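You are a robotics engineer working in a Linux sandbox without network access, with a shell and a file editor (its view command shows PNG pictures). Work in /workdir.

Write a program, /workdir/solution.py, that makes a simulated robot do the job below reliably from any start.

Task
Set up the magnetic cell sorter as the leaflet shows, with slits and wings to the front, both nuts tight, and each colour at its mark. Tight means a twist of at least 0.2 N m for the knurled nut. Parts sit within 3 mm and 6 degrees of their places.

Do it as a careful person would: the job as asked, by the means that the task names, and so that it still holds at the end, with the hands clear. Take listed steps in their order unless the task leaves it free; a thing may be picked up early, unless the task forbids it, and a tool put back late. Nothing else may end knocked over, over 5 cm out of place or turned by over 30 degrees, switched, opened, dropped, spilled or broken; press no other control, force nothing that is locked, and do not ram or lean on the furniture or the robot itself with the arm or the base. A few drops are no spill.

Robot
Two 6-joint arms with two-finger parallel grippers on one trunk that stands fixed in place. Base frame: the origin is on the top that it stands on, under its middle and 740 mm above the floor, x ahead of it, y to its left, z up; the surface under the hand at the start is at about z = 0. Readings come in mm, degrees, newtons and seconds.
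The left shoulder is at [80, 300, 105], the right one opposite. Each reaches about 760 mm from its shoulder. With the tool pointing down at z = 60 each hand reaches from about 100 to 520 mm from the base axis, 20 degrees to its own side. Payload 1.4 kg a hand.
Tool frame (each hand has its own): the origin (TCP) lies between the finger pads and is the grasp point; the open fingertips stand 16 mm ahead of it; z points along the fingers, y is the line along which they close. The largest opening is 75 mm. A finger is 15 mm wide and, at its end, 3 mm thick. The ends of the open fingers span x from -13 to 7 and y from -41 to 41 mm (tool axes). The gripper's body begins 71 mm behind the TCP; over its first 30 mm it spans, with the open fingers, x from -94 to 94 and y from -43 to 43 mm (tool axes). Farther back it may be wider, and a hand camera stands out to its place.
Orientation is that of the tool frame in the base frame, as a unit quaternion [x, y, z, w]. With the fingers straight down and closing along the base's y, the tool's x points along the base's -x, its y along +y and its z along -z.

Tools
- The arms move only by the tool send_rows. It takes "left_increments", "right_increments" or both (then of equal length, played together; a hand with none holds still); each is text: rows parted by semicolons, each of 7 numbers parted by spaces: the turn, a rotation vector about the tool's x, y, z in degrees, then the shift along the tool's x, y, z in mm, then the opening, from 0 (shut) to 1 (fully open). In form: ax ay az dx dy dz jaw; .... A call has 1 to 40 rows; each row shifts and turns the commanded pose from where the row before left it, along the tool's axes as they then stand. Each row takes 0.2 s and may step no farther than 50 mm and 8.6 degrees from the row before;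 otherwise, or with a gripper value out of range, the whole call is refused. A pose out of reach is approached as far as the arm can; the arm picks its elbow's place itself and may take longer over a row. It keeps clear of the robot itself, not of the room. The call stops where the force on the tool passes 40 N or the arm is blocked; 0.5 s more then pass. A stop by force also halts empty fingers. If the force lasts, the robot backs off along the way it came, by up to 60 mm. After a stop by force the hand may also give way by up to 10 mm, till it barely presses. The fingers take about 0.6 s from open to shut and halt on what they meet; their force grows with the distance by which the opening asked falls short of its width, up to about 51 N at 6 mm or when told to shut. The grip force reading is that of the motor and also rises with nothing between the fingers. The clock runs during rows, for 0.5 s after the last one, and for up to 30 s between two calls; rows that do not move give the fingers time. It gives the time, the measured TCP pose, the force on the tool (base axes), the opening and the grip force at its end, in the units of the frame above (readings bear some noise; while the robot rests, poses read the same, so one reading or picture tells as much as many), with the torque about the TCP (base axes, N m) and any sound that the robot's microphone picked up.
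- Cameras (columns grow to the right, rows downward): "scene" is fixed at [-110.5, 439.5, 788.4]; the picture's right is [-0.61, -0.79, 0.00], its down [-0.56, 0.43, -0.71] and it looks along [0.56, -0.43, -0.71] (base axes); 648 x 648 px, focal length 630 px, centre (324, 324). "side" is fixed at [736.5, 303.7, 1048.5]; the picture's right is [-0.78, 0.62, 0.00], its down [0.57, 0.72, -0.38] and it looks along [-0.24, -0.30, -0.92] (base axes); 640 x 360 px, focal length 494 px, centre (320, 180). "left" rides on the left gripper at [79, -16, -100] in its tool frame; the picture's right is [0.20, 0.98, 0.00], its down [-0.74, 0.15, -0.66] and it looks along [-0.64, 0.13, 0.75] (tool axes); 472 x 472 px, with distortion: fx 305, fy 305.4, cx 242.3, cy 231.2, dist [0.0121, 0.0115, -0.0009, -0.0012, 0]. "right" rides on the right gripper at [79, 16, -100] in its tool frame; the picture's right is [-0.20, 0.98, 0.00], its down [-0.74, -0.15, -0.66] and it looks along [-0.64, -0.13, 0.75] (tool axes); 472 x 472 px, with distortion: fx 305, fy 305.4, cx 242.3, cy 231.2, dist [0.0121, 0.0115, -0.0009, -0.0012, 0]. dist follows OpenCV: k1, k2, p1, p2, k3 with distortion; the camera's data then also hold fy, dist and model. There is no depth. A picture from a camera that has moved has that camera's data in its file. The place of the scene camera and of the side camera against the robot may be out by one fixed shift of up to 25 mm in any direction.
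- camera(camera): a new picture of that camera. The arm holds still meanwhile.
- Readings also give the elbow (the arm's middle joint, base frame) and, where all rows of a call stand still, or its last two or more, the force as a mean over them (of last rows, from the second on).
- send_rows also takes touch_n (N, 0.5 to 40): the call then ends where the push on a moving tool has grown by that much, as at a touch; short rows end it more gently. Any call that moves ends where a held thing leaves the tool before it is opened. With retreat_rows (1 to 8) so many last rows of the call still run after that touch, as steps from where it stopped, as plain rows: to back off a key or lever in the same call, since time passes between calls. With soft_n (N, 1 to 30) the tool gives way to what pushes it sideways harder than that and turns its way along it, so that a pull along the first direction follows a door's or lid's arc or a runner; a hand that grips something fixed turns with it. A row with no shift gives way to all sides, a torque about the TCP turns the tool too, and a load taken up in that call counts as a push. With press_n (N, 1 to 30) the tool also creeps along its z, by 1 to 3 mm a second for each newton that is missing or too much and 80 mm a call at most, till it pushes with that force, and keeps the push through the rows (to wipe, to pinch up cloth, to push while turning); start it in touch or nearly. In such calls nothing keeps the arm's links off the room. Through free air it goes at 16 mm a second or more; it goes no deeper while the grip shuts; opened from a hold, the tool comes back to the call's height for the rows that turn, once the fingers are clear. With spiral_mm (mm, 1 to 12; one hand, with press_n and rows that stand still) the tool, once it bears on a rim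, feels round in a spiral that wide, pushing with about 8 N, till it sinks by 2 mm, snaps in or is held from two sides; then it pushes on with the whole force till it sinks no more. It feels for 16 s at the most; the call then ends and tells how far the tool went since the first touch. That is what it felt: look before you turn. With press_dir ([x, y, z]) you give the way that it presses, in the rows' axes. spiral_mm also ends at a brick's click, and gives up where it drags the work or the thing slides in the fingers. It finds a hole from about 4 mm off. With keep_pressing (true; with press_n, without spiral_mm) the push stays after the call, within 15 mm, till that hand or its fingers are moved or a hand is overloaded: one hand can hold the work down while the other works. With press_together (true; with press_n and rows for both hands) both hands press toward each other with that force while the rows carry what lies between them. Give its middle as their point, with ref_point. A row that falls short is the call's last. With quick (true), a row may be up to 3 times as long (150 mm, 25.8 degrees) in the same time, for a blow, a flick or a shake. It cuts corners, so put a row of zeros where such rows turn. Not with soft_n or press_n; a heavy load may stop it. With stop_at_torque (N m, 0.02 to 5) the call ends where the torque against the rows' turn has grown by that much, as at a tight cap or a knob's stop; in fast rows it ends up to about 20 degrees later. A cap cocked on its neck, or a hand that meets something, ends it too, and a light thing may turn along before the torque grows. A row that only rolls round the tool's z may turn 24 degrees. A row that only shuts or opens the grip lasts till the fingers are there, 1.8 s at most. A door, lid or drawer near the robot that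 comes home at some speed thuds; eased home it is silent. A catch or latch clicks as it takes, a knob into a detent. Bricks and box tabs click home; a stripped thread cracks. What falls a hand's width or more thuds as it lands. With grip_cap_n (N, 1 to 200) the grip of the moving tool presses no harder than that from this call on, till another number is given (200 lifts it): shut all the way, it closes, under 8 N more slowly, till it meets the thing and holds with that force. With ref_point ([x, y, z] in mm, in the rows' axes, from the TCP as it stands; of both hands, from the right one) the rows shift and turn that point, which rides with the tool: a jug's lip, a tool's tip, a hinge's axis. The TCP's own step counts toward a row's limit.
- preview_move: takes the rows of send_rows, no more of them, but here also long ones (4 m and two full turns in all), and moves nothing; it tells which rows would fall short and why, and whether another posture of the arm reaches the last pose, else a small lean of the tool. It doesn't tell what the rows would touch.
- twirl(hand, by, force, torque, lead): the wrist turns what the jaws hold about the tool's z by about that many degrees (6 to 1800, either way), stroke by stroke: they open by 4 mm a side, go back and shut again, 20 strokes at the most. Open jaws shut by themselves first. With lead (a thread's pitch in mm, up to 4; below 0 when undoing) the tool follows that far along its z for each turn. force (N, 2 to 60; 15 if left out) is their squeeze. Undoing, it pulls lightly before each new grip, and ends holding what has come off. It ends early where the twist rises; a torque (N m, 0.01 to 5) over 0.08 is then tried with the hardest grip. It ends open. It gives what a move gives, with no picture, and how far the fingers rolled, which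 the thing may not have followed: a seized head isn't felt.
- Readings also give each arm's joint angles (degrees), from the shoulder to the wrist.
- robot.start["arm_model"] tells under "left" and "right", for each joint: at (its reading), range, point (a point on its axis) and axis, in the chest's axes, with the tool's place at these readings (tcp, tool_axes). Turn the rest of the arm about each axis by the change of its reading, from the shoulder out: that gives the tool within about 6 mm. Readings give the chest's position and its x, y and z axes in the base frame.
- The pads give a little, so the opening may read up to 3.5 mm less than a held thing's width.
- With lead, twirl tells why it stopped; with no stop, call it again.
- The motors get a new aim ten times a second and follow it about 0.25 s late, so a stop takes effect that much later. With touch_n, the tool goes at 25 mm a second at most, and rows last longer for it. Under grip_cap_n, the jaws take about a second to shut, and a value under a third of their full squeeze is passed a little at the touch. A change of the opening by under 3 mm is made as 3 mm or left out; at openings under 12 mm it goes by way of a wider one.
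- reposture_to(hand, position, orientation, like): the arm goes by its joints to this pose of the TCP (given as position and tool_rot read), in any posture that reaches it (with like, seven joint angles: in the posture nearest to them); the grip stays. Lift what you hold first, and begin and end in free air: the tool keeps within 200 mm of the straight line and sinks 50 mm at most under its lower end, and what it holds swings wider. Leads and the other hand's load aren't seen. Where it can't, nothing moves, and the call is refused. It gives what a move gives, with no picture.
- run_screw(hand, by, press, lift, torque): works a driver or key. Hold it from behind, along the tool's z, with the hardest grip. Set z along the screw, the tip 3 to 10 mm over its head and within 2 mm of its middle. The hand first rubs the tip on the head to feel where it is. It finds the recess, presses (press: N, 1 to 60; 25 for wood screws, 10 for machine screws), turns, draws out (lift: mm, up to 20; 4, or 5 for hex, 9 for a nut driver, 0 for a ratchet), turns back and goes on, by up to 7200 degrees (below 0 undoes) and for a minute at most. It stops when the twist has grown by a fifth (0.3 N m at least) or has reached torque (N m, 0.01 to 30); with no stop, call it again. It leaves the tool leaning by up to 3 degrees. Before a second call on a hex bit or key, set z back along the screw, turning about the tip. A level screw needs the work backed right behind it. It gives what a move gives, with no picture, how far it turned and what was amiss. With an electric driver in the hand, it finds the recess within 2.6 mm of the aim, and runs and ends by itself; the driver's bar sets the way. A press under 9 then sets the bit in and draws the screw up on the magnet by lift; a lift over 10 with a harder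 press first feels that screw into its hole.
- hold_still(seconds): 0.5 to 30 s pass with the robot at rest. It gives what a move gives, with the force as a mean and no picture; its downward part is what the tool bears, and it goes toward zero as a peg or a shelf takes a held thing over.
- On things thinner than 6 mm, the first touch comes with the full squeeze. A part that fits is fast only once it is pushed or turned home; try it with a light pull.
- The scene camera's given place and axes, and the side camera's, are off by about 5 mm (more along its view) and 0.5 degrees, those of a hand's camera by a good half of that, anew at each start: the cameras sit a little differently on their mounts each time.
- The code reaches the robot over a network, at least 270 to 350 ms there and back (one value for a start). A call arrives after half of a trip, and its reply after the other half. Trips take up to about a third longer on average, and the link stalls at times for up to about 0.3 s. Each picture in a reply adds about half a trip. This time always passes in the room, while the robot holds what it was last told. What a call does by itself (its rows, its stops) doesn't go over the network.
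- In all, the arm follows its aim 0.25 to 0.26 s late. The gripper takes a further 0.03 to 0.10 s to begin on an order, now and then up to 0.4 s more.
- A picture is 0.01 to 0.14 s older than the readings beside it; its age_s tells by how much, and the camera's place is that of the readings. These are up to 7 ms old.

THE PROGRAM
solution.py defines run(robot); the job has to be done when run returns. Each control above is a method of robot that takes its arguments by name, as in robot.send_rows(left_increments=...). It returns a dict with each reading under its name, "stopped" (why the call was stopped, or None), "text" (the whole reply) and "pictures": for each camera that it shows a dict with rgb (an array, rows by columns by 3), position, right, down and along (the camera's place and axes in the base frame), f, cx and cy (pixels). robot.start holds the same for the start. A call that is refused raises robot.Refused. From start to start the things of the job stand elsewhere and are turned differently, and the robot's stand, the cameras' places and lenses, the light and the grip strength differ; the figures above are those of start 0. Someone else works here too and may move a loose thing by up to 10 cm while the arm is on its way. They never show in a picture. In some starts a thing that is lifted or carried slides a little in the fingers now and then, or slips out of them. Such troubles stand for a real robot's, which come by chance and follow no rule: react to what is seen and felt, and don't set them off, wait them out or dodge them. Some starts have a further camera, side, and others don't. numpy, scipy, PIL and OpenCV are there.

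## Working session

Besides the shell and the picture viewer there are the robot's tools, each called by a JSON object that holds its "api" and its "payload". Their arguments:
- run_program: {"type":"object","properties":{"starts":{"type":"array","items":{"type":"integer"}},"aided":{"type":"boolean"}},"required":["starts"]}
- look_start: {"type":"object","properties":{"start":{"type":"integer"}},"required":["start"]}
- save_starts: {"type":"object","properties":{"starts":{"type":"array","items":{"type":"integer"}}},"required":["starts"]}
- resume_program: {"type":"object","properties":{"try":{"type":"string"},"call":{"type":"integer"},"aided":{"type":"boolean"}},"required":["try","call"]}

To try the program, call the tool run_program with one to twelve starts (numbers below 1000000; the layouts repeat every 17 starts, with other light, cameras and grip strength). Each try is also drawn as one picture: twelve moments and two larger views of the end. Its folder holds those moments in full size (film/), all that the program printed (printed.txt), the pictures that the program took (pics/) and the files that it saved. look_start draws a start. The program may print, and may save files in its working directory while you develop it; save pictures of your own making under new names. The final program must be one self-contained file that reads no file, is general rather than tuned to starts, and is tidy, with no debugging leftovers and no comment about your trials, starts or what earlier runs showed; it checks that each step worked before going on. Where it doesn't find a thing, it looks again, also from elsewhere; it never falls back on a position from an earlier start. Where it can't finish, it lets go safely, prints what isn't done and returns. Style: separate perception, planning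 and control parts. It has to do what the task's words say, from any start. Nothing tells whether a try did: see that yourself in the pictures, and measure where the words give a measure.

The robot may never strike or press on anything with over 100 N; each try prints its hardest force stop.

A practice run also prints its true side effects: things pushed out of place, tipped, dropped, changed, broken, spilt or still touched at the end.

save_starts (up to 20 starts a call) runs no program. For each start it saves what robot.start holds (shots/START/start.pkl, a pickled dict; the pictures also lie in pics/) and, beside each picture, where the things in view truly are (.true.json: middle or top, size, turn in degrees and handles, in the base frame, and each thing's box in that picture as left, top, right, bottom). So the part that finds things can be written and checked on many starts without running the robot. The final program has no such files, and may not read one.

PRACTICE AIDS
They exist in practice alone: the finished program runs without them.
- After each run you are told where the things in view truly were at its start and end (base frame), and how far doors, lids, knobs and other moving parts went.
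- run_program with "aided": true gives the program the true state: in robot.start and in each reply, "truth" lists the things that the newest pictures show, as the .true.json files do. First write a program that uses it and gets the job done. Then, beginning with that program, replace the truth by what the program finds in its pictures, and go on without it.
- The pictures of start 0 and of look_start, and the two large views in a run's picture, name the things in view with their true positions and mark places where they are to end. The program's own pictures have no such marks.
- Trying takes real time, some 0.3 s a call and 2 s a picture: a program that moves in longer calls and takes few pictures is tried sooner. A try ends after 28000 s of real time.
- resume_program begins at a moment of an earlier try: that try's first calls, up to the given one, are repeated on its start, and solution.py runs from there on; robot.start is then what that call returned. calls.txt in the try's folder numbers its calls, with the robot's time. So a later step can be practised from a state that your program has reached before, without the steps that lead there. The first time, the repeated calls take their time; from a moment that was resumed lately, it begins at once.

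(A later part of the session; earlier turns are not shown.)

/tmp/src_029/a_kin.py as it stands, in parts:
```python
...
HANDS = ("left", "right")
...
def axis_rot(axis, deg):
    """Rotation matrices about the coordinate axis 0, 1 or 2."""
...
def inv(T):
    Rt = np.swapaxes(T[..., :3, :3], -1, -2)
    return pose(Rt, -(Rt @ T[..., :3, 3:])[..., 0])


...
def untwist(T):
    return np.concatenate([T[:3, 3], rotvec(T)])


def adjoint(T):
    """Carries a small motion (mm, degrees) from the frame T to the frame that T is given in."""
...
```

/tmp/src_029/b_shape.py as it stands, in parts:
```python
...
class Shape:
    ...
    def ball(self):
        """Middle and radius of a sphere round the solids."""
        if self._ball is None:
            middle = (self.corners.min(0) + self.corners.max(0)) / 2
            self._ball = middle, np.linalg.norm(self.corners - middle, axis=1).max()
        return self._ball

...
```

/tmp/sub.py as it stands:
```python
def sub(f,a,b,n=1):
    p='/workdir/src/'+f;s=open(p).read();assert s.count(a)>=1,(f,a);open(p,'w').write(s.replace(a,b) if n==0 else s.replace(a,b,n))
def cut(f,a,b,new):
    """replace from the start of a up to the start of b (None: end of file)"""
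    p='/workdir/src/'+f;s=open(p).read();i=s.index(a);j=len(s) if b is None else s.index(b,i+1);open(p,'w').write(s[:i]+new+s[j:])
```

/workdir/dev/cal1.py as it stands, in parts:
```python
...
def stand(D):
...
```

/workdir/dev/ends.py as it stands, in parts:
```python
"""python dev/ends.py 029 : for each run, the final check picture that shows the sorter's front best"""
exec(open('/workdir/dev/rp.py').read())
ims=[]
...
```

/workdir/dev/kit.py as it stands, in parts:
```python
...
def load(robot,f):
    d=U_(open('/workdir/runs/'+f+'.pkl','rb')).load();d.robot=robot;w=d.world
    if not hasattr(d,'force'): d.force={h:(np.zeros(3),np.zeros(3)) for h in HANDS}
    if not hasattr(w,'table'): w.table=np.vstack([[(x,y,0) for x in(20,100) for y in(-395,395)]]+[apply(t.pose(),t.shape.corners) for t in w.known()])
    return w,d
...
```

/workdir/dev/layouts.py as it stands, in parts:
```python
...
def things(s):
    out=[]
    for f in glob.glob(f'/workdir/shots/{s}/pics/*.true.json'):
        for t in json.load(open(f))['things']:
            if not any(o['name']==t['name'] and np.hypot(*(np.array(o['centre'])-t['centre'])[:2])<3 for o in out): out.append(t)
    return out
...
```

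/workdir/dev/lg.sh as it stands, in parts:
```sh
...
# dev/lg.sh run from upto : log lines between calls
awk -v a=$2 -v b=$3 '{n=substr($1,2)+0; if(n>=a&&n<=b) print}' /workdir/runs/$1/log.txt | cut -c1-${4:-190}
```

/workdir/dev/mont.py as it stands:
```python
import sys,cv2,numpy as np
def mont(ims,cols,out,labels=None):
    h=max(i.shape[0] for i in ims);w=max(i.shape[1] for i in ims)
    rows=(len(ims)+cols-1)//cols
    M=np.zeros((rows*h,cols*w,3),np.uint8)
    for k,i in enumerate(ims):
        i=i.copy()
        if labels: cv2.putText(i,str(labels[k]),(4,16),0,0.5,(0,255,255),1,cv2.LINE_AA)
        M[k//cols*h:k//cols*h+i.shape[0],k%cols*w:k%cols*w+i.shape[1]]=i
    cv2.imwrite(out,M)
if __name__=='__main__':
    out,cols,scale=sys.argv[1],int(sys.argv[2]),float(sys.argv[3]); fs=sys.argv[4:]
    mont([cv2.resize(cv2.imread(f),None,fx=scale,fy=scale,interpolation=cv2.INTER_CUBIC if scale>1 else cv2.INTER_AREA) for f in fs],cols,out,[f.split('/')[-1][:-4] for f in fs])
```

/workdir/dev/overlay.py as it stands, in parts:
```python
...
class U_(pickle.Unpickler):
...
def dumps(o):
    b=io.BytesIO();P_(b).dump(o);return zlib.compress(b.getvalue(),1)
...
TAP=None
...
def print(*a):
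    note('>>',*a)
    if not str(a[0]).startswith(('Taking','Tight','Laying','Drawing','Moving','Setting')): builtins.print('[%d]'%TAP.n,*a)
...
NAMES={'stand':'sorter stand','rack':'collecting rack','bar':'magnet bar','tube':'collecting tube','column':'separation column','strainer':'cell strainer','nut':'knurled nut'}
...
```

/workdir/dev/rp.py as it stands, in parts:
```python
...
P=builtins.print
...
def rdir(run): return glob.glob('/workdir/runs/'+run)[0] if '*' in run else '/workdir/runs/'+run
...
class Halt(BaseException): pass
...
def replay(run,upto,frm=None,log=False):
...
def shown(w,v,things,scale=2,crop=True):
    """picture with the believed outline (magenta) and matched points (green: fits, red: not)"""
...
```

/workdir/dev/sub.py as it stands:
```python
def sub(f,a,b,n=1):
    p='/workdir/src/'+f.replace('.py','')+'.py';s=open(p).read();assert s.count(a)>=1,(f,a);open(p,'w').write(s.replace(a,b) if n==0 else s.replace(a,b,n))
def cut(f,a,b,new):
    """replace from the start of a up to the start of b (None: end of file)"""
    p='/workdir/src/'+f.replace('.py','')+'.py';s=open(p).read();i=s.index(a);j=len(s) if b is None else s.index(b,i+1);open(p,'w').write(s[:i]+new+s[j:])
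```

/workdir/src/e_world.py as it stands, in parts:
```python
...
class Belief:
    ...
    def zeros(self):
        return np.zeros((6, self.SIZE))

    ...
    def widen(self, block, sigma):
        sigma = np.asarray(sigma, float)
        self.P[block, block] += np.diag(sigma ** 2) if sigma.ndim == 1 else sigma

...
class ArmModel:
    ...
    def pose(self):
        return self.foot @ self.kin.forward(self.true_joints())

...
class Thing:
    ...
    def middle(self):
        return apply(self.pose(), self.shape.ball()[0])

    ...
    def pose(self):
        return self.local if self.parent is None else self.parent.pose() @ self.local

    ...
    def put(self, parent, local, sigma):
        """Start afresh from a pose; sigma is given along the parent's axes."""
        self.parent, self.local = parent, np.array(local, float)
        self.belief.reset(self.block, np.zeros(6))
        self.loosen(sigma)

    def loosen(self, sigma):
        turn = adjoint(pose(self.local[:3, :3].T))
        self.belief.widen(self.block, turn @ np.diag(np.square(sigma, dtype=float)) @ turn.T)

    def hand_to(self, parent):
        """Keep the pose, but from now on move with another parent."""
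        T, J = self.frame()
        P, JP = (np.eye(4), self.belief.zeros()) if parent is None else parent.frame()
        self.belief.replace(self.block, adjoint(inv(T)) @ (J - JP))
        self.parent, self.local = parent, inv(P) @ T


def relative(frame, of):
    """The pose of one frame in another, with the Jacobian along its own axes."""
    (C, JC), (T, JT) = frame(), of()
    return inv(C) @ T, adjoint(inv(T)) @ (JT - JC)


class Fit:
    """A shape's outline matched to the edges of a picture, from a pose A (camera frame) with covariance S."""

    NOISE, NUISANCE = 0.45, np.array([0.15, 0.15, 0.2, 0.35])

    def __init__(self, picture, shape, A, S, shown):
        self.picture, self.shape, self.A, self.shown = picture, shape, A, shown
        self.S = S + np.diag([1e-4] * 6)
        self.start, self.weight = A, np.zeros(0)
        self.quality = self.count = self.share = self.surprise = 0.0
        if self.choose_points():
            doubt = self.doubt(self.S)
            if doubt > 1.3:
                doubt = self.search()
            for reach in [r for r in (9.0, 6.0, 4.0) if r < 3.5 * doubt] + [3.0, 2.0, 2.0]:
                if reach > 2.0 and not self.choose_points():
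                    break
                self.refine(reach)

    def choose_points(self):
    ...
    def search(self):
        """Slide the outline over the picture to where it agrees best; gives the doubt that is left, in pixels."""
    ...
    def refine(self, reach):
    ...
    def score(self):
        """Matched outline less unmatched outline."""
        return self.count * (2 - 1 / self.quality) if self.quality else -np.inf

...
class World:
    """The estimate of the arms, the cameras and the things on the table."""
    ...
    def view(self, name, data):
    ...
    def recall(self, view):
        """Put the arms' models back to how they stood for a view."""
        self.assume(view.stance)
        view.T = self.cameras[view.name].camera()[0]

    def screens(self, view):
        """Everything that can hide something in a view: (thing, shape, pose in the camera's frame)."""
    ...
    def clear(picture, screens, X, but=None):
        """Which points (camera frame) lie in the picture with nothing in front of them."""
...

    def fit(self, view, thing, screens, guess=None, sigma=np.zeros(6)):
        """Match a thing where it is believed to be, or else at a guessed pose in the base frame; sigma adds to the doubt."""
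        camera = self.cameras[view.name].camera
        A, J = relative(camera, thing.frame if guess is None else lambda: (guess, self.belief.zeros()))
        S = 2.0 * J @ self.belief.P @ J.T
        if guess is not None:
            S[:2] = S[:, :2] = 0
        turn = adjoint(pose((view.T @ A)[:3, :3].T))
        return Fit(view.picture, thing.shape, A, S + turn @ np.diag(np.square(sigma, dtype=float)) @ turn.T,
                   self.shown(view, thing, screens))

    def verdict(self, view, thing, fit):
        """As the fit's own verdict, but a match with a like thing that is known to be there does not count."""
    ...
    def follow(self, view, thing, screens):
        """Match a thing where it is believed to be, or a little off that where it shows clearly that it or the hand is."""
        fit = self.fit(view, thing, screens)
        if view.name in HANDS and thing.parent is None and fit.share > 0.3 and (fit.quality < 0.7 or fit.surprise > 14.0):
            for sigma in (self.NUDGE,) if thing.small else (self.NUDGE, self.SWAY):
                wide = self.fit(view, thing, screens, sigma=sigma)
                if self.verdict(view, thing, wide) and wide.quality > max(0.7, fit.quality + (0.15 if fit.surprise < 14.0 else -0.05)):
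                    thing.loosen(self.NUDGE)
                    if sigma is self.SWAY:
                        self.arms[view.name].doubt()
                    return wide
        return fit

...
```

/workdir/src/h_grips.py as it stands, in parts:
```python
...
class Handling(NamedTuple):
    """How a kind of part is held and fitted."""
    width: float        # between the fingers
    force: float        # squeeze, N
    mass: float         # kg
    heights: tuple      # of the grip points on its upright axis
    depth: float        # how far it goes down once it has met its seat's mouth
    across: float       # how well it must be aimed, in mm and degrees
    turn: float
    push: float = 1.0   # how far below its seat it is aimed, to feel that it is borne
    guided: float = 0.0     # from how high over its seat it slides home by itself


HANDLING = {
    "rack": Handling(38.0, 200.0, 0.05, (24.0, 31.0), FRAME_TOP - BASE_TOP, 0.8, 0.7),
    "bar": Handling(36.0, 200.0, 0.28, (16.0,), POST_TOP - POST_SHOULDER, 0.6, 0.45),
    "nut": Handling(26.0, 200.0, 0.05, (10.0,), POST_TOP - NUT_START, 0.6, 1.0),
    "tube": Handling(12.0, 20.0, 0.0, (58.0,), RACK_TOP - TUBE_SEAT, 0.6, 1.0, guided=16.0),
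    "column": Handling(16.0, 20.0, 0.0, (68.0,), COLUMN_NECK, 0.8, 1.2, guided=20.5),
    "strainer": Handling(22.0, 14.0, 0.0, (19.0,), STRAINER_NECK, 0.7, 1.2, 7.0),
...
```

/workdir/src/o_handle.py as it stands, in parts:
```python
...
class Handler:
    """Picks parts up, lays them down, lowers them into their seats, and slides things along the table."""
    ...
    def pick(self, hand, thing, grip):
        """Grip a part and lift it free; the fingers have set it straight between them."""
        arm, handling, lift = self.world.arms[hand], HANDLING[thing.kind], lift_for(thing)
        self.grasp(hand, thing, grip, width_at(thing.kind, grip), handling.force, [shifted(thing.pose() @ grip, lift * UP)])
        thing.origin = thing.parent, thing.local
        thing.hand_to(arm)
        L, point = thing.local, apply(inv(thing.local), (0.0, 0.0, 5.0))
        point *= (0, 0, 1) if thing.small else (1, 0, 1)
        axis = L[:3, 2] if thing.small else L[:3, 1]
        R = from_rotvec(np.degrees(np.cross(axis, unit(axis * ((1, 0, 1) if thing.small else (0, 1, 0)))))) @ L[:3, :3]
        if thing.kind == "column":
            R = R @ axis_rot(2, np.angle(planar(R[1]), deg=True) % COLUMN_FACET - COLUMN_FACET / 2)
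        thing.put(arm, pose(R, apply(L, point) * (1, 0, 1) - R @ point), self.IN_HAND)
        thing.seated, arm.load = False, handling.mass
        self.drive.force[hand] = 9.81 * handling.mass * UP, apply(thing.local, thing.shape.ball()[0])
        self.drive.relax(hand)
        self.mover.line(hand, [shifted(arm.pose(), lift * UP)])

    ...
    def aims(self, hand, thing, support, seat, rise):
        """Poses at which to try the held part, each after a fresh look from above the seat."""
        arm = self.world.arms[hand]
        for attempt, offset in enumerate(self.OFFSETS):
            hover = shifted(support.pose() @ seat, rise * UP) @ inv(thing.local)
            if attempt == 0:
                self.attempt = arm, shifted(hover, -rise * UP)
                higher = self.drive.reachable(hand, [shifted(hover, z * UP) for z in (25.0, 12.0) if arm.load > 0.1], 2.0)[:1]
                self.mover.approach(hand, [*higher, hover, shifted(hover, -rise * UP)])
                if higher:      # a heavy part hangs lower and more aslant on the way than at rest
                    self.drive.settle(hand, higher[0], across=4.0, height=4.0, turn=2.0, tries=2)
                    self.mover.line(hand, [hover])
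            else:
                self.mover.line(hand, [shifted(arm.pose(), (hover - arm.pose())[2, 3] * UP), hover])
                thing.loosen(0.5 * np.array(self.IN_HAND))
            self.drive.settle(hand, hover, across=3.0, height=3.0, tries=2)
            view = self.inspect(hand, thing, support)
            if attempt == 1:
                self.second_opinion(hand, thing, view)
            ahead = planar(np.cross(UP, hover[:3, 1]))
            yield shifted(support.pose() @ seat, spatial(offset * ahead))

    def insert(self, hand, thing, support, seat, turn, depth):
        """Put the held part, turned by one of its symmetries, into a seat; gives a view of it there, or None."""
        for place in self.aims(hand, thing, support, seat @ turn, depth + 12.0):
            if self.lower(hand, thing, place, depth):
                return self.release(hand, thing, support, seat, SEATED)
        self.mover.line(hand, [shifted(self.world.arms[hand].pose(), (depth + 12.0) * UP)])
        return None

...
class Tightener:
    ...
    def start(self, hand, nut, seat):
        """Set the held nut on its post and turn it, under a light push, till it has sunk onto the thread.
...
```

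View /tmp/p.png

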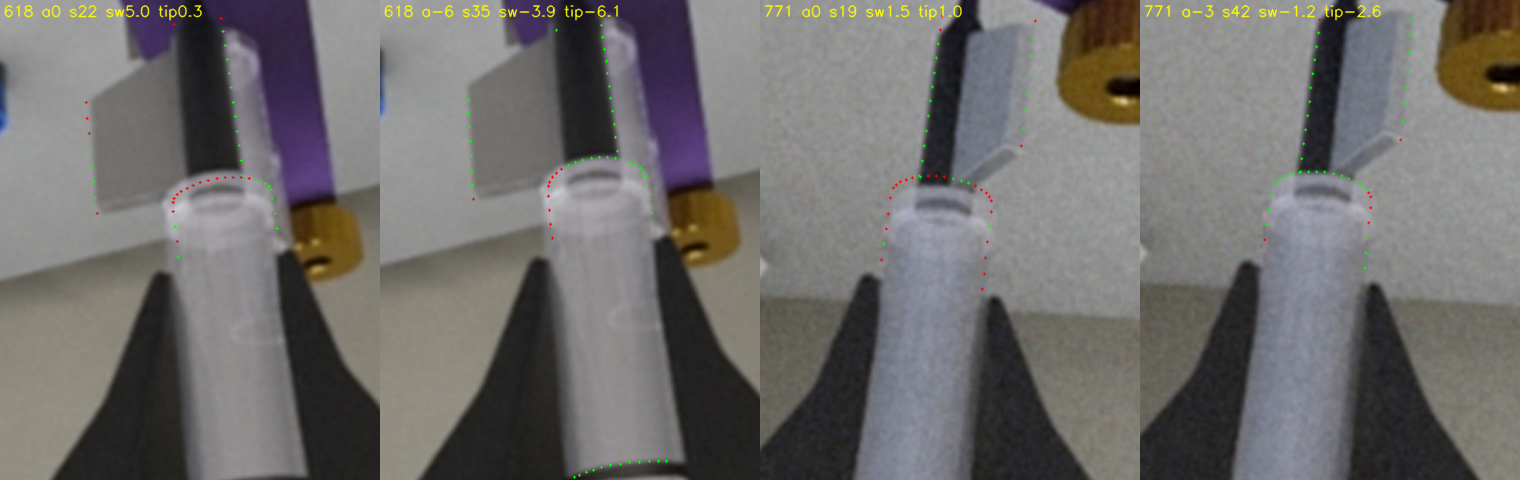

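```bash
cd /workdir && cat > /tmp/sw4.py <<'EOF'
import os;os.environ['SRC']='/tmp/src_029'
exec(open('/workdir/dev/rp.py').read())
import re,io,contextlib
runs=sorted(os.path.basename(p) for p in glob.glob('/workdir/runs/029_*'))[int(sys.argv[1])::2]
OUT=[]
class Fit2(Fit):
    def __init__(self, picture, shape, A, S, shown, first):
        self.picture, self.shape, self.A, self.shown = picture, shape, A@first, shown
        self.S = S + np.diag([1e-4] * 6)
        self.start, self.weight = A, np.zeros(0)
        self.quality = self.count = self.share = self.surprise = 0.0
        if self.choose_points():
            doubt = self.doubt(self.S)
            if doubt > 1.3 and MODE==0:
                doubt = self.search()
            for reach in ([r for r in (9.0, 6.0, 4.0) if r < 3.5 * doubt] if MODE==0 else [4.0]) + [3.0, 2.0, 2.0]:
                if reach > 2.0 and not self.choose_points():
                    break
                self.refine(reach)
_obs=World.observe
def obs(s,view,things):
    global MODE
    t=[x for x in s.things if x.parent is s.arms.get(view.name) and x.parent is not None and x.kind=='column']
    if t and len(things)>1 and TAP.n==N:
        t=t[0];start=t.local;P0=s.belief.P.copy();s.recall(view);sc=s.screens(view);res=[]
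        back=adjoint(inv(start));s.belief.widen(t.block,back@np.diag(np.square((.3,.1,.3,.1,1.5,.1)))@back.T)
        A,J=relative(s.cameras[view.name].camera,t.frame);S=2*J@s.belief.P@J.T
        for MODE,starts in ((0,[(a,0) for a in (0,-3,3,-6,6)]),(1,[(a,z) for a in (0,-3,3,-6,6) for z in (0,-1.5,1.5)])):
            F=[]
            for a,z in starts:
                f=Fit2(view.picture,t.shape,A,S,s.shown(view,t,sc),inv(start)@pose(axis_rot(1,a))@start@pose(p=(0,0,z)));F.append((f.score()-.5*f.surprise,a,z,f))
            _,a,z,f=max(F,key=lambda r:r[0]);M=start@inv(f.start)@f.A@inv(start);d=untwist(inv(f.start)@f.A)
            res.append('a%d z%.0f s%.0f su%.0f sw%.1f tip%.1f dz%.1f'%(a,z,f.score(),f.surprise,untwist(M)[4],(M@start-start)[0,3],d[2]))
        s.belief.P=P0;f=s.fit(view,t,sc);M=start@inv(f.start)@f.A@inv(start)
        OUT.append('old s%.0f sw%.1f | '%(f.score(),untwist(M)[4])+' | '.join(res))
    return _obs(s,view,things)
World.observe=obs
for run in runs:
    lines=open(rdir(run)+'/log.txt').read().split('\n')
    for i,l in enumerate(lines):
        if re.search(r'grasp \w+ (column)',l):
            nxt=lines[i+1:i+7];k=[j for j,x in enumerate(nxt) if 'lower' in x]
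            if not k: continue
            looks=[x for x in nxt[:k[0]] if 'look' in x]
            if len(looks)<2: continue
            N=int(looks[1][1:].split()[0]);OUT.clear()
            with contextlib.redirect_stdout(io.StringIO()): replay(run,N)
            if not OUT: continue
            lo=nxt[k[0]].split()
            P(lo[3][:1],run[-2:],N,OUT[-1],flush=True)
EOF
(OMP_NUM_THREADS=1 python /tmp/sw4.py 0 > /tmp/sw_a.txt 2>&1 &) ; OMP_NUM_THREADS=1 python /tmp/sw4.py 1 > /tmp/sw_b.txt 2>&1; sleep 12; cat /tmp/sw_a.txt /tmp/sw_b.txt | sort | cut -c1-130
```

```text
F 52 1087 old s28 sw-1.6 | a0 z0 s48 su8 sw-2.4 tip-4.2 dz-1.5 | a-3 z-2 s48 su7 sw-2.4 tip-4.1 dz-1.5
F 59 820 old s-11 sw-1.1 | a-3 z0 s18 su35 sw-5.8 tip-1.7 dz-6.1 | a6 z-2 s1 su7 sw-1.0 tip0.4 dz-2.7
F 59 971 old s25 sw0.4 | a-3 z0 s42 su9 sw-1.5 tip-2.7 dz-2.3 | a3 z-2 s46 su10 sw-1.7 tip-3.0 dz-2.3
F 61 843 old s27 sw3.3 | a-6 z0 s34 su7 sw3.0 tip-0.3 dz-2.1 | a6 z0 s36 su5 sw-1.9 tip0.0 dz2.0
F 61 954 old s18 sw4.8 | a0 z0 s31 su9 sw2.3 tip-1.1 dz-2.5 | a0 z0 s38 su6 sw-0.8 tip-2.8 dz-1.6
F 63 909 old s24 sw1.9 | a-6 z0 s26 su5 sw1.8 tip0.9 dz-2.6 | a-6 z-2 s29 su6 sw2.3 tip1.2 dz-2.7
F 63 945 old s37 sw-0.2 | a0 z0 s40 su3 sw-0.3 tip-0.9 dz-1.8 | a-3 z0 s40 su3 sw-0.3 tip-0.9 dz-1.8
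F 63 977 old s27 sw2.9 | a-6 z0 s24 su4 sw-2.5 tip-3.0 dz-1.1 | a-6 z-2 s25 su7 sw2.2 tip-0.4 dz-2.5
F 64 618 old s22 sw5.0 | a-6 z0 s44 su15 sw1.5 tip-3.0 dz-3.2 | a-6 z-2 s45 su15 sw1.5 tip-3.0 dz-3.3
F 64 708 old s21 sw2.8 | a-3 z0 s39 su4 sw-0.9 tip-3.3 dz-0.6 | a-6 z0 s38 su4 sw-0.8 tip-3.2 dz-0.6
F 64 744 old s33 sw4.0 | a-6 z0 s33 su8 sw2.0 tip-2.4 dz-1.1 | a-3 z-2 s35 su7 sw2.0 tip-2.3 dz-1.1
F 78 922 old s25 sw1.3 | a-3 z0 s36 su5 sw-3.2 tip-2.8 dz-1.7 | a0 z-2 s39 su5 sw-3.2 tip-2.8 dz-1.7
T 51 634 old s46 sw-2.0 | a-6 z0 s38 su7 sw-4.6 tip-1.1 dz-2.3 | a6 z2 s44 su6 sw-1.1 tip-2.6 dz-0.2
T 51 655 old s45 sw0.7 | a-6 z0 s48 su7 sw-1.6 tip-1.0 dz-2.4 | a-6 z-2 s57 su8 sw-0.6 tip-0.5 dz-2.6
T 51 675 old s36 sw-0.9 | a0 z0 s37 su4 sw-3.2 tip-1.2 dz-1.4 | a6 z-2 s36 su4 sw-3.1 tip-1.2 dz-1.4
T 51 695 old s20 sw-0.8 | a-3 z0 s42 su5 sw-0.1 tip0.2 dz-2.5 | a6 z0 s49 su6 sw-0.3 tip-0.0 dz-2.5
T 52 1185 old s26 sw2.0 | a-6 z0 s49 su14 sw0.3 tip-4.2 dz-1.8 | a0 z-2 s49 su14 sw0.3 tip-4.3 dz-1.8
T 52 1206 old s20 sw-2.1 | a0 z0 s40 su6 sw-2.3 tip-4.4 dz-1.4 | a-3 z0 s40 su6 sw-2.2 tip-4.4 dz-1.4
T 52 1228 old s44 sw-1.2 | a-3 z0 s45 su5 sw-1.5 tip-3.4 dz-1.5 | a-3 z0 s45 su5 sw-1.5 tip-3.4 dz-1.5
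T 52 1259 old s41 sw-0.3 | a0 z0 s43 su4 sw-1.1 tip-3.5 dz-1.3 | a-6 z0 s43 su5 sw-1.1 tip-3.4 dz-1.4
T 52 1281 old s30 sw-1.5 | a-3 z0 s41 su7 sw-1.8 tip-4.7 dz-1.3 | a-3 z0 s41 su7 sw-1.8 tip-4.7 dz-1.3
T 54 748 old s13 sw1.3 | a-6 z0 s28 su9 sw2.0 tip-1.1 dz-2.7 | a0 z0 s36 su5 sw-1.3 tip-2.8 dz-1.7
T 54 772 old s40 sw1.8 | a6 z0 s47 su8 sw2.8 tip-0.5 dz3.2 | a-6 z-2 s44 su5 sw1.0 tip-0.4 dz-1.3
T 54 803 old s29 sw-0.9 | a3 z0 s46 su8 sw2.6 tip-1.1 dz3.1 | a-6 z-2 s44 su6 sw0.6 tip-1.4 dz-1.5
T 54 829 old s34 sw1.2 | a-3 z0 s37 su8 sw2.5 tip-0.4 dz-2.7 | a-3 z0 s41 su5 sw-1.0 tip-2.3 dz-1.6
T 54 855 old s40 sw1.4 | a-3 z0 s41 su6 sw3.6 tip0.3 dz-1.8 | a-3 z-2 s42 su6 sw3.6 tip0.3 dz-1.8
T 56 849 old s30 sw-2.2 | a-6 z0 s30 su2 sw-2.4 tip-1.4 dz-1.1 | a0 z-2 s30 su2 sw-2.4 tip-1.4 dz-1.1
T 56 879 old s18 sw1.1 | a0 z0 s34 su6 sw1.4 tip-1.0 dz-1.9 | a6 z0 s34 su6 sw1.4 tip-1.0 dz-1.9
T 56 901 old s30 sw-1.7 | a-3 z0 s34 su2 sw-2.0 tip-2.5 dz-1.1 | a0 z-2 s34 su2 sw-2.0 tip-2.5 dz-1.1
T 56 921 old s31 sw0.9 | a-6 z0 s34 su4 sw-1.4 tip-2.1 dz-1.1 | a-3 z0 s34 su5 sw1.5 tip-0.6 dz-2.0
T 56 942 old s24 sw-0.9 | a0 z0 s25 su2 sw-1.1 tip-1.5 dz-1.6 | a0 z0 s26 su2 sw-1.2 tip-1.6 dz-1.5
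T 56 968 old s20 sw-0.1 | a-6 z0 s33 su4 sw1.5 tip-0.0 dz-1.5 | a-6 z-2 s33 su4 sw1.4 tip-0.1 dz-1.5
T 59 1006 old s53 sw-1.7 | a-6 z0 s54 su3 sw-1.9 tip-3.6 dz-0.6 | a3 z0 s56 su3 sw-1.9 tip-3.6 dz-0.6
T 59 1030 old s30 sw0.8 | a-3 z0 s30 su3 sw-0.5 tip-2.4 dz0.6 | a0 z0 s37 su4 sw-0.2 tip-2.6 dz0.2
T 59 1056 old s25 sw-1.6 | a-3 z0 s27 su2 sw-1.7 tip-1.2 dz-1.4 | a-3 z-2 s28 su2 sw-1.7 tip-1.2 dz-1.4
T 59 918 old s26 sw-0.6 | a0 z0 s25 su3 sw-0.7 tip-0.7 dz-1.4 | a-3 z0 s26 su2 sw-0.7 tip-0.7 dz-1.4
T 59 948 old s13 sw-1.5 | a-6 z0 s24 su2 sw-1.5 tip-1.6 dz-1.5 | a-3 z-2 s23 su2 sw-1.6 tip-1.7 dz-1.4
T 61 748 old s32 sw-1.0 | a-3 z0 s31 su5 sw-1.0 tip-2.6 dz-1.7 | a-3 z-2 s31 su5 sw-1.0 tip-2.6 dz-1.7
T 61 773 old s26 sw-1.4 | a-3 z0 s39 su6 sw-1.8 tip-3.3 dz-1.7 | a-6 z0 s40 su6 sw-1.8 tip-3.3 dz-1.7
T 61 797 old s18 sw2.3 | a-3 z0 s35 su8 sw2.5 tip-2.0 dz-2.2 | a-3 z2 s38 su4 sw-0.3 tip-3.1 dz-0.9
T 61 820 old s27 sw-0.5 | a0 z0 s38 su3 sw-1.4 tip-2.9 dz-1.6 | a0 z-2 s38 su3 sw-1.2 tip-2.5 dz-1.5
T 61 934 old s54 sw-2.4 | a-6 z0 s62 su8 sw-6.2 tip-3.7 dz1.8 | a0 z-2 s58 su3 sw-2.5 tip-2.4 dz-1.6
T 62 771 old s19 sw1.5 | a-3 z0 s41 su4 sw-1.1 tip-2.5 dz-1.0 | a0 z0 s42 su4 sw-1.1 tip-2.5 dz-1.0
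T 62 801 old s31 sw-1.5 | a-6 z0 s31 su2 sw-1.5 tip-2.2 dz-1.1 | a6 z-2 s38 su4 sw-0.7 tip-2.0 dz-2.1
T 62 823 old s29 sw3.1 | a-3 z0 s35 su11 sw0.7 tip0.1 dz-3.2 | a-6 z-2 s35 su11 sw0.6 tip0.0 dz-3.2
T 62 845 old s53 sw-0.4 | a0 z0 s53 su3 sw-0.6 tip-1.7 dz-1.4 | a-3 z0 s54 su2 sw-0.6 tip-1.7 dz-1.3
T 62 865 old s33 sw-1.2 | a3 z0 s37 su8 sw1.4 tip-0.4 dz-2.6 | a0 z0 s36 su3 sw-1.8 tip-2.2 dz-1.4
T 62 896 old s40 sw-0.2 | a0 z0 s41 su2 sw-0.4 tip-1.8 dz-1.0 | a-6 z0 s41 su2 sw-0.3 tip-1.9 dz-1.0
T 63 886 old s36 sw1.2 | a-3 z0 s37 su8 sw1.0 tip0.3 dz-3.0 | a-3 z-2 s37 su8 sw1.0 tip0.3 dz-3.0
T 64 579 old s36 sw-2.3 | a-3 z0 s44 su5 sw-3.2 tip-5.0 dz-0.3 | a-6 z0 s44 su5 sw-3.2 tip-5.1 dz-0.3
T 64 599 old s41 sw2.0 | a0 z0 s49 su8 sw1.8 tip-1.8 dz-2.4 | a0 z-2 s49 su8 sw1.8 tip-1.8 dz-2.4
T 67 774 old s32 sw2.4 | a-6 z0 s34 su4 sw2.3 tip0.2 dz-1.8 | a3 z-2 s44 su5 sw2.6 tip0.3 dz-1.8
T 67 801 old s44 sw-1.1 | a0 z0 s40 su6 sw-1.4 tip-2.8 dz-2.0 | a-6 z0 s41 su5 sw-0.9 tip-1.9 dz-1.7
T 67 822 old s41 sw-0.1 | a3 z0 s31 su2 sw-1.6 tip-2.3 dz1.1 | a3 z0 s40 su4 sw-0.2 tip-2.6 dz-1.4
T 67 844 old s26 sw0.3 | a-3 z0 s42 su11 sw-0.7 tip-1.7 dz-3.9 | a-3 z-2 s45 su9 sw-2.0 tip-2.4 dz-3.1
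T 68 708 old s36 sw-2.3 | a0 z0 s36 su2 sw-2.6 tip-1.9 dz-1.3 | a-3 z0 s37 su2 sw-2.6 tip-1.8 dz-1.3
T 68 731 old s25 sw1.1 | a-3 z0 s42 su10 sw-0.4 tip-3.3 dz-1.2 | a-6 z-2 s46 su10 sw-0.6 tip-3.5 dz-1.1
T 68 755 old s28 sw0.9 | a-6 z0 s46 su8 sw-0.0 tip-4.3 dz-0.0 | a-6 z2 s53 su8 sw-0.6 tip-4.6 dz0.0
T 68 776 old s25 sw-0.2 | a-3 z0 s34 su6 sw-1.7 tip-2.9 dz-0.6 | a0 z-2 s42 su6 sw-2.3 tip-2.9 dz-1.1
T 78 833 old s36 sw-1.9 | a0 z0 s38 su5 sw-1.1 tip0.4 dz1.8 | a3 z2 s46 su4 sw-1.2 tip0.2 dz1.8
T 78 856 old s42 sw0.8 | a-3 z0 s44 su6 sw0.8 tip0.7 dz-3.3 | a0 z-2 s44 su6 sw0.8 tip0.7 dz-3.3
T 78 875 old s34 sw0.4 | a0 z0 s39 su3 sw2.0 tip-0.1 dz-1.2 | a3 z-2 s48 su2 sw1.1 tip1.2 dz-1.2
T 78 901 old s32 sw-0.1 | a-3 z0 s36 su8 sw0.8 tip0.6 dz-3.4 | a0 z-2 s35 su8 sw0.8 tip0.6 dz-3.4
T 78 960 old s32 sw0.9 | a-6 z0 s57 su4 sw-3.1 tip-3.5 dz-1.4 | a-6 z-2 s57 su4 sw-3.0 tip-3.5 dz-1.4
T 78 982 old s42 sw-1.2 | a-6 z0 s45 su5 sw-1.8 tip-3.0 dz-1.5 | a0 z0 s46 su5 sw-1.8 tip-3.0 dz-1.5
```

```bash
cd /workdir && cat > /tmp/e2.py <<'EOF'
import sys; sys.path.insert(0,'dev')
from sub import sub,cut
sub('e_world','''    """A shape's outline matched to the edges of a picture, from a pose A (camera frame) with covariance S."""
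''','''    """A shape's outline matched to the edges of a picture, from a pose A (camera frame) with covariance S.

    The matching sets out from A moved by `first`.
    """
''')
sub('e_world','''    def __init__(self, picture, shape, A, S, shown):
        self.picture, self.shape, self.A, self.shown = picture, shape, A, shown
''','''    def __init__(self, picture, shape, A, S, shown, first=np.eye(4)):
        self.picture, self.shape, self.A, self.shown = picture, shape, A @ first, shown
''')
sub('e_world','''screens, guess=None, sigma=np.zeros(6)):''','''screens, guess=None, sigma=np.zeros(6), first=np.eye(4)):''')
sub('e_world','''                   self.shown(view, thing, screens))

    def verdict''','''                   self.shown(view, thing, screens), first)

    def verdict''')
sub('e_world','''        fit = self.fit(view, thing, screens)
        if view.name in HANDS and thing.parent is None''','''        fit = self.fit(view, thing, screens)
        if thing.kind == "column" and thing.held:       # it may have swivelled, and its clear barrel has many like edges
            swivels = inv(thing.local) @ pose(axis_rot(1, np.array([-6.0, -3.0, 3.0, 6.0]))) @ thing.local
            return max(fit, *(self.fit(view, thing, screens, first=T) for T in swivels), key=lambda f: f.score() - f.surprise)
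        if view.name in HANDS and thing.parent is None''')
sub('e_world','''    def hand_to(self, parent):''','''    def swivel(self, sigma):
        """Allow that it has turned round the line along which the fingers hold it."""
        turn = sigma * adjoint(inv(self.local))[:, 4]
        self.belief.widen(self.block, np.outer(turn, turn))

    def hand_to(self, parent):''')
sub('o_handle','''        thing.seated, arm.load = False, handling.mass
''','''        thing.swivel(handling.swivel)
        thing.seated, arm.load = False, handling.mass
''')
sub('o_handle','''                thing.loosen(0.5 * np.array(self.IN_HAND))
''','''                thing.loosen(0.5 * np.array(self.IN_HAND))
                thing.swivel(1.5 * HANDLING[thing.kind].swivel)
''')
sub('h_grips','''    guided: float = 0.0     # from how high over its seat it slides home by itself
''','''    guided: float = 0.0     # from how high over its seat it slides home by itself
    swivel: float = 0.0     # by how many degrees it tends to turn in the fingers
''')
sub('h_grips','guided=20.5)','guided=20.5, swivel=1.5)')
EOF
python /tmp/e2.py
cat > /tmp/sw5.py <<'EOF'
exec(open('/workdir/dev/rp.py').read())
import re,io,contextlib
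runs=sorted(os.path.basename(p) for p in glob.glob('/workdir/runs/029_*'))[int(sys.argv[1])::2]
OUT=[]
_obs=World.observe
def obs(s,view,things):
    t=[x for x in s.things if x.parent is s.arms.get(view.name) and x.parent is not None and x.kind=='column']
    if t and len(things)>1 and TAP.n==N:
        t=t[0];start=t.local
        if os.environ.get('SRC') is None and not getattr(t,'done',0): t.swivel(1.5)
        r=_obs(s,view,things);M=t.local@inv(start)
        OUT.append((untwist(M)[4],(t.local-start)[0,3],r[t]));return r
    return _obs(s,view,things)
World.observe=obs
_pick=Handler.pick
def pick(s,h,t,g): t.done=1;return _pick(s,h,t,g)
Handler.pick=pick
for run in runs:
    lines=open(rdir(run)+'/log.txt').read().split('\n')
    for i,l in enumerate(lines):
        if re.search(r'grasp \w+ (column)',l):
            nxt=lines[i+1:i+7];k=[j for j,x in enumerate(nxt) if 'lower' in x]
            if not k: continue
            looks=[x for x in nxt[:k[0]] if 'look' in x]
            if len(looks)<2: continue
            N=int(looks[1][1:].split()[0]);OUT.clear()
            with contextlib.redirect_stdout(io.StringIO()): replay(run,N)
            if OUT: P(nxt[k[0]].split()[3][:1],run[-2:],N,'%.1f/%.1f%s'%(*OUT[-1][:2],'' if OUT[-1][2] else str(OUT[-1][2])),flush=True)
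EOF
(OMP_NUM_THREADS=1 python /tmp/sw5.py 0 > /tmp/sw_a.txt 2>&1 &) ; OMP_NUM_THREADS=1 python /tmp/sw5.py 1 > /tmp/sw_b.txt 2>&1; sleep 12; cat /tmp/sw_a.txt /tmp/sw_b.txt | sort | tr '\n' ';'
```

```text
F 52 1087 -2.3/-2.7;F 59 820 0.0/0.0None;F 59 971 -1.7/-1.7;F 61 843 2.1/0.3;F 61 954 3.1/-1.9;F 63 909 0.7/0.8;F 63 945 -0.3/-0.4;F 63 977 1.0/2.2;F 64 618 1.4/-1.1;F 64 708 -0.8/-2.2;F 64 744 1.5/-1.4;F 78 922 -2.9/-1.7;T 51 634 -4.4/-0.6;T 51 655 -1.9/-0.4;T 51 675 -3.1/-0.8;T 51 695 -0.2/1.0;T 52 1185 0.2/-2.4;T 52 1206 -2.3/-3.2;T 52 1228 -1.4/-2.3;T 52 1259 -1.1/-2.7;T 52 1281 -1.8/-3.4;T 54 748 1.8/0.1;T 54 772 3.0/-0.9;T 54 803 2.5/-1.6;T 54 829 -1.5/-1.6;T 54 855 -0.4/-1.2;T 56 849 -2.4/-1.1;T 56 879 1.2/-0.2;T 56 901 -2.0/-2.0;T 56 921 -0.9/-1.2;T 56 942 -1.1/-0.9;T 56 968 1.2/0.5;T 59 1006 -1.9/-2.7;T 59 1030 -0.8/-2.4;T 59 1056 -1.7/-0.7;T 59 918 -0.7/-0.3;T 59 948 3.5/2.7;T 61 748 -1.0/-1.5;T 61 773 -1.7/-2.1;T 61 797 2.3/-0.9;T 61 820 -1.3/-2.0;T 61 934 -2.5/-1.6;T 62 771 -1.0/-1.6;T 62 801 -1.4/-1.6;T 62 823 -1.2/0.3;T 62 845 -0.6/-0.9;T 62 865 1.3/0.5;T 62 896 -0.4/-1.3;T 63 886 0.9/1.0;T 64 579 -3.0/-4.1;T 64 599 1.7/-0.7;T 67 774 1.3/0.4;T 67 801 -1.4/-1.7;T 67 822 0.5/-1.3;T 67 844 -0.7/-0.1;T 68 708 -2.4/-1.3;T 68 731 -0.2/-1.7;T 68 755 -0.0/-3.0;T 68 776 -1.7/-2.1;T 78 833 -0.5/-0.2;T 78 856 0.8/1.6;T 78 875 1.4/0.1;T 78 901 0.6/1.3;T 78 960 -3.0/-2.7;T 78 982 -1.7/-1.9;
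```

```bash
cd /workdir && cat > /tmp/sw6.py <<'EOF'
exec(open('/workdir/dev/rp.py').read())
import re,io,contextlib
runs=sorted(os.path.basename(p) for p in glob.glob('/workdir/runs/029_*'))
OUT=[];ALL={}
_obs=World.observe
def obs(s,view,things):
    t=[x for x in s.things if x.parent is s.arms.get(view.name) and x.parent is not None and x.kind=='column']
    if t and len(things)>1 and TAP.n==N:
        t=t[0];start=t.local
        if os.environ.get('SRC') is None and not getattr(t,'done',0): t.swivel(1.5)
        r=_obs(s,view,things)
        T=TAP.truth;T=T['things'] if isinstance(T,dict) else T
        c=min([x for x in T if x['name']==NAMES['column']],key=lambda x:np.linalg.norm(t.middle()-x['centre']))
        st=[x for x in T if x['name']==NAMES['stand']]
        OUT.append(dict(arm=t.parent.pose(),start=start,local=t.local,truth=c,stand=s.stand.pose(),st=st and st[0],mid=t.shape.ball()[0],smid=s.stand.middle()));return r
    return _obs(s,view,things)
World.observe=obs
_pick=Handler.pick
def pick(s,h,t,g): t.done=1;return _pick(s,h,t,g)
Handler.pick=pick
for run in runs:
    lines=open(rdir(run)+'/log.txt').read().split('\n')
    for i,l in enumerate(lines):
        if re.search(r'grasp \w+ (column)',l):
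            nxt=lines[i+1:i+7];k=[j for j,x in enumerate(nxt) if 'lower' in x]
            if not k: continue
            looks=[x for x in nxt[:k[0]] if 'look' in x]
            if len(looks)<2: continue
            N=int(looks[1][1:].split()[0]);OUT.clear()
            with contextlib.redirect_stdout(io.StringIO()): replay(run,N)
            if OUT: ALL[run[-2:],N,nxt[k[0]].split()[3][:1]]=OUT[-1]
pickle.dump(ALL,open(sys.argv[1],'wb'))
EOF
(SRC=/tmp/src_029 OMP_NUM_THREADS=1 python /tmp/sw6.py /tmp/o.pkl > /tmp/sw_a.txt 2>&1 &) ; OMP_NUM_THREADS=1 python /tmp/sw6.py /tmp/n.pkl; sleep 10; cat /tmp/sw_a.txt; python - <<'EOF'
import pickle,numpy as np
O=pickle.load(open('/tmp/o.pkl','rb'));N=pickle.load(open('/tmp/n.pkl','rb'))
print(next(iter(O.values()))['truth'])
tilt=lambda T:np.degrees(np.arccos(T[2,2]))
R=np.array([(o['truth']['tilt'],tilt(o['arm']@o['start']),tilt(o['arm']@o['local']),tilt(N[k]['arm']@N[k]['local'])) for k,o in O.items()])
print(np.sqrt(((R[:,1:]-R[:,:1])**2).mean(0)),np.corrcoef(R.T)[0])
print(';'.join('%s %d %.1f %.1f %.1f'%(k[2],*r) for k,r in zip(O,R)))
EOF
```

```text
{'name': 'separation column', 'centre': [353.0, 43.0, 198.0], 'size': [17.0, 27.0, 93.0], 'yaw': -102.0, 'tilt': 0, 'foot_top_z': [152.0, 245.0]}
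[0.49075771 1.13993451 1.31473569] [1.         0.63127344 0.16443537 0.11715081]
T 0 0.6 1.4 3.8;T 0 0.3 0.4 1.7;T 0 0.4 1.6 3.4;T 1 0.5 0.8 0.3;F 1 1.1 2.3 2.8;T 1 0.9 0.4 0.4;T 1 1.0 2.2 2.5;T 1 1.3 1.8 2.1;T 1 0.3 0.6 1.2;T 1 0.7 1.2 1.7;T 1 0.5 1.6 2.2;T 2 0.4 1.2 3.2;T 0 0.9 1.8 1.9;T 0 0.7 1.1 0.9;T 1 0.7 0.5 1.1;T 1 0.9 2.1 2.3;T 0 0.2 0.9 1.1;T 1 0.8 1.9 2.2;T 0 0.2 1.0 0.9;T 1 1.3 1.4 1.5;T 2 1.1 0.7 1.0;F 2 1.7 1.7 1.7;T 1 1.3 1.7 1.8;T 0 0.1 1.4 3.6;F 1 1.0 0.8 2.1;T 1 0.4 1.2 1.5;T 1 1.2 0.6 1.4;T 2 1.2 2.5 2.7;T 1 1.2 1.3 1.4;T 1 0.3 1.6 2.0;T 2 1.3 3.0 3.0;T 1 1.3 1.2 1.6;F 2 0.9 2.5 1.7;T 0 0.5 2.6 2.8;F 1 1.0 4.5 3.4;T 3 2.2 0.9 3.1;T 1 0.5 1.1 1.3;T 1 1.5 1.8 2.0;T 1 0.4 0.8 1.0;T 2 1.7 1.8 1.7;T 1 1.8 1.9 2.1;T 1 0.8 0.3 0.3;F 1 0.7 0.6 0.7;F 0 0.4 0.6 0.7;F 1 1.1 3.0 1.6;T 1 0.8 2.0 2.9;T 1 0.7 1.8 1.7;F 1 0.9 4.8 1.7;F 1 0.7 1.9 1.5;F 1 0.8 2.6 1.6;T 0 0.6 1.0 1.1;T 1 0.3 0.8 1.1;T 1 0.4 0.2 0.7;T 1 0.8 0.8 1.1;T 1 0.6 2.5 2.8;T 1 0.4 0.8 0.0;T 1 0.8 1.8 0.8;T 1 0.7 0.6 1.1;T 1 1.1 1.9 1.6;T 0 0.3 0.8 0.9;T 1 1.2 0.8 0.6;T 0 0.3 0.3 0.8;F 1 1.1 1.0 3.3;T 0 0.5 1.6 2.6;T 1 1.2 2.0 2.4
```

```bash
cd /workdir && cp /tmp/src_029/e_world.py /tmp/src_029/o_handle.py /tmp/src_029/h_grips.py /tmp/src_029/f_find.py src/ && python /tmp/e1.py && cat > /tmp/sw7.py <<'EOF'
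exec(open('/workdir/dev/rp.py').read())
import re,io,contextlib
runs=sorted(os.path.basename(p) for p in glob.glob('/workdir/runs/029_*'))[int(sys.argv[1])::2]
VAR={'skip':None,'old':(0.9,0.3,0.9,0.4,1.5,0.4),'r.4':(0.9,0.3,0.9,0.3,0.4,0.3),'r.4t.5':(0.5,0.2,0.5,0.3,0.4,0.3),'r.2t.3':(0.3,0.15,0.3,0.2,0.2,0.2)}
ALL=[]
_obs=World.observe
def obs(s,view,things):
    t=[x for x in s.things if x.parent is s.arms.get(view.name) and x.parent is not None]
    if t and len(things)>1 and TAP.n==N:
        t=t[0];T=TAP.truth;T=T['things'] if isinstance(T,dict) else T
        c=[x for x in T if x['name']==NAMES[t.kind]];st=[x for x in T if x['name']==NAMES['stand']]
        if c and st:
            c=min(c,key=lambda x:np.linalg.norm(t.middle()-x['centre']));blob=dumps(s);rec=dict(kind=t.kind,run=run,n=N,ok=OK,truth=c,st=st[0],lying=t.origin[0] is None and t.origin[1][2,2]<.7)
            for name,sig in VAR.items():
                w=U_(io.BytesIO(zlib.decompress(blob))).load();u=w.things[s.things.index(t)]
                if sig: u.put(u.parent,u.local,sig)
                r=_obs(w,view,[x for x in w.things if sig or x is not u])
                rec[name]=dict(pose=u.pose(),mid=u.middle(),smid=w.stand.middle(),stand=w.stand.pose(),arm=u.parent.pose(),verdict=r.get(u))
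            ALL.append(rec)
        raise Halt()
    return _obs(s,view,things)
World.observe=obs
for run in runs:
    lines=open(rdir(run)+'/log.txt').read().split('\n')
    for i,l in enumerate(lines):
        if re.search(r'grasp \w+ (column|\w+ tube|\w+ strainer|rack|bar)',l):
            nxt=lines[i+1:i+7];k=[j for j,x in enumerate(nxt) if 'lower' in x]
            if not k: continue
            looks=[x for x in nxt[:k[0]] if 'look' in x]
            if len(looks)<2: continue
            N=int(looks[1][1:].split()[0]);OK=nxt[k[0]].split()[3][:1]
            with contextlib.redirect_stdout(io.StringIO()): replay(run,N)
pickle.dump(ALL,open('/tmp/ev%s.pkl'%sys.argv[1],'wb'))
EOF
(OMP_NUM_THREADS=1 python /tmp/sw7.py 0 > /tmp/sw_a.txt 2>&1 &) ; OMP_NUM_THREADS=1 python /tmp/sw7.py 1; sleep 20; cat /tmp/sw_a.txt; cat > /tmp/ev.py <<'EOF'
import pickle,numpy as np
np.set_printoptions(precision=2,suppress=True)
A=pickle.load(open('/tmp/ev0.pkl','rb'))+pickle.load(open('/tmp/ev1.pkl','rb'))
tilt=lambda T:np.degrees(np.arccos(min(1,T[2,2])))
for kind in ('tube','column','strainer','rack','bar'):
    S=[r for r in A if r['kind']==kind and np.linalg.norm((r['old']['mid']-r['old']['smid'])[:2])<110]
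    print(kind,len(S),'lying',sum(r['lying'] for r in S))
    for v in [k for k in S[0] if isinstance(S[0][k],dict) and 'pose' in S[0][k]]:
        E=[]
        for r in S:
            x=r[v];e=(x['mid']-r['truth']['centre'])-(x['smid']-r['st']['centre']);y=x['arm'][:3,1];a=np.cross((0,0,1),y)
            E.append((tilt(x['pose'])-r['truth']['tilt'],e@a,e@y,e[2]))
        E=np.array(E);md=np.median(E,0)
        print('  %-7s tilt rms %.2f | median ahead/side/up'%(v,np.sqrt((E[:,0]**2).mean())),md[1:],'spread',1.48*np.median(np.abs(E-md),0)[1:],'sd',E.std(0)[1:],'notTrue',sum(r[v]['verdict'] is not True for r in S))
EOF
python /tmp/ev.py
```

```text
tube 46 lying 0
  skip    tilt rms 0.51 | median ahead/side/up [ 0.5   0.02 -0.37] spread [1.04 0.41 0.73] sd [1.17 0.51 0.8 ] notTrue 46
  old     tilt rms 0.57 | median ahead/side/up [ 0.09  0.03 -0.13] spread [0.81 0.41 0.52] sd [0.89 0.5  0.55] notTrue 1
  r.4     tilt rms 0.50 | median ahead/side/up [ 0.23  0.05 -0.11] spread [0.71 0.4  0.43] sd [0.87 0.5  0.49] notTrue 1
  r.4t.5  tilt rms 0.51 | median ahead/side/up [ 0.27  0.06 -0.08] spread [0.77 0.39 0.5 ] sd [0.93 0.5  0.53] notTrue 1
  r.2t.3  tilt rms 0.50 | median ahead/side/up [ 0.38  0.05 -0.22] spread [0.82 0.36 0.48] sd [1.09 0.5  0.61] notTrue 4
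column 52 lying 0
  skip    tilt rms 0.49 | median ahead/side/up [ 0.73  0.12 -0.5 ] spread [1.52 0.63 0.69] sd [1.29 0.64 1.43] notTrue 52
  old     tilt rms 1.15 | median ahead/side/up [-0.02 -0.05 -0.84] spread [1.23 0.64 0.73] sd [1.57 0.63 1.69] notTrue 1
  r.4     tilt rms 0.57 | median ahead/side/up [ 0.06 -0.03 -1.01] spread [1.47 0.57 0.76] sd [1.26 0.61 1.72] notTrue 1
  r.4t.5  tilt rms 0.57 | median ahead/side/up [ 0.94  0.01 -0.97] spread [1.33 0.65 0.6 ] sd [1.33 0.63 1.58] notTrue 1
  r.2t.3  tilt rms 0.52 | median ahead/side/up [ 0.75 -0.03 -0.51] spread [1.57 0.6  0.79] sd [1.32 0.62 1.45] notTrue 9
strainer 49 lying 3
  skip    tilt rms 0.77 | median ahead/side/up [ 0.42 -0.26 -0.99] spread [1.12 0.65 0.64] sd [1.1  0.63 0.87] notTrue 49
  old     tilt rms 1.02 | median ahead/side/up [ 0.32 -0.14 -0.89] spread [0.98 0.72 0.54] sd [0.99 0.63 0.61] notTrue 17
  r.4     tilt rms 0.77 | median ahead/side/up [ 0.23 -0.18 -0.91] spread [0.86 0.7  0.49] sd [0.98 0.63 0.59] notTrue 17
  r.4t.5  tilt rms 0.77 | median ahead/side/up [ 0.38 -0.18 -0.91] spread [0.97 0.73 0.53] sd [1.02 0.63 0.61] notTrue 17
  r.2t.3  tilt rms 0.76 | median ahead/side/up [ 0.39 -0.26 -0.91] spread [1.08 0.65 0.57] sd [1.04 0.63 0.83] notTrue 23
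rack 12 lying 0
  skip    tilt rms 1.11 | median ahead/side/up [ 2.06 -0.24  0.09] spread [1.12 0.2  0.71] sd [0.99 0.39 1.56] notTrue 12
  old     tilt rms 0.46 | median ahead/side/up [ 1.49 -0.03 -0.22] spread [1.2  0.32 0.23] sd [1.02 0.5  1.45] notTrue 1
  r.4     tilt rms 1.11 | median ahead/side/up [ 1.57 -0.01 -0.23] spread [1.45 0.15 0.38] sd [1.2  0.49 0.99] notTrue 1
  r.4t.5  tilt rms 1.11 | median ahead/side/up [ 1.7  -0.06  0.05] spread [1.33 0.26 0.36] sd [0.97 0.47 1.56] notTrue 2
  r.2t.3  tilt rms 1.13 | median ahead/side/up [ 2.03 -0.15  0.14] spread [1.1  0.17 0.72] sd [1.   0.44 1.55] notTrue 4
bar 4 lying 0
  skip    tilt rms 0.47 | median ahead/side/up [2.65 0.07 0.31] spread [0.04 0.08 0.96] sd [0.36 0.22 0.73] notTrue 4
  old     tilt rms 0.63 | median ahead/side/up [2.32 0.37 0.4 ] spread [0.57 0.21 0.26] sd [0.46 0.41 0.25] notTrue 0
  r.4     tilt rms 0.59 | median ahead/side/up [2.32 0.37 0.4 ] spread [0.58 0.2  0.26] sd [0.46 0.41 0.25] notTrue 0
  r.4t.5  tilt rms 0.60 | median ahead/side/up [2.53 0.33 0.33] spread [0.21 0.21 0.23] sd [0.23 0.39 0.2 ] notTrue 0
  r.2t.3  tilt rms 0.55 | median ahead/side/up [2.48 0.13 0.52] spread [0.16 0.32 0.47] sd [0.46 0.33 0.36] notTrue 1
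```

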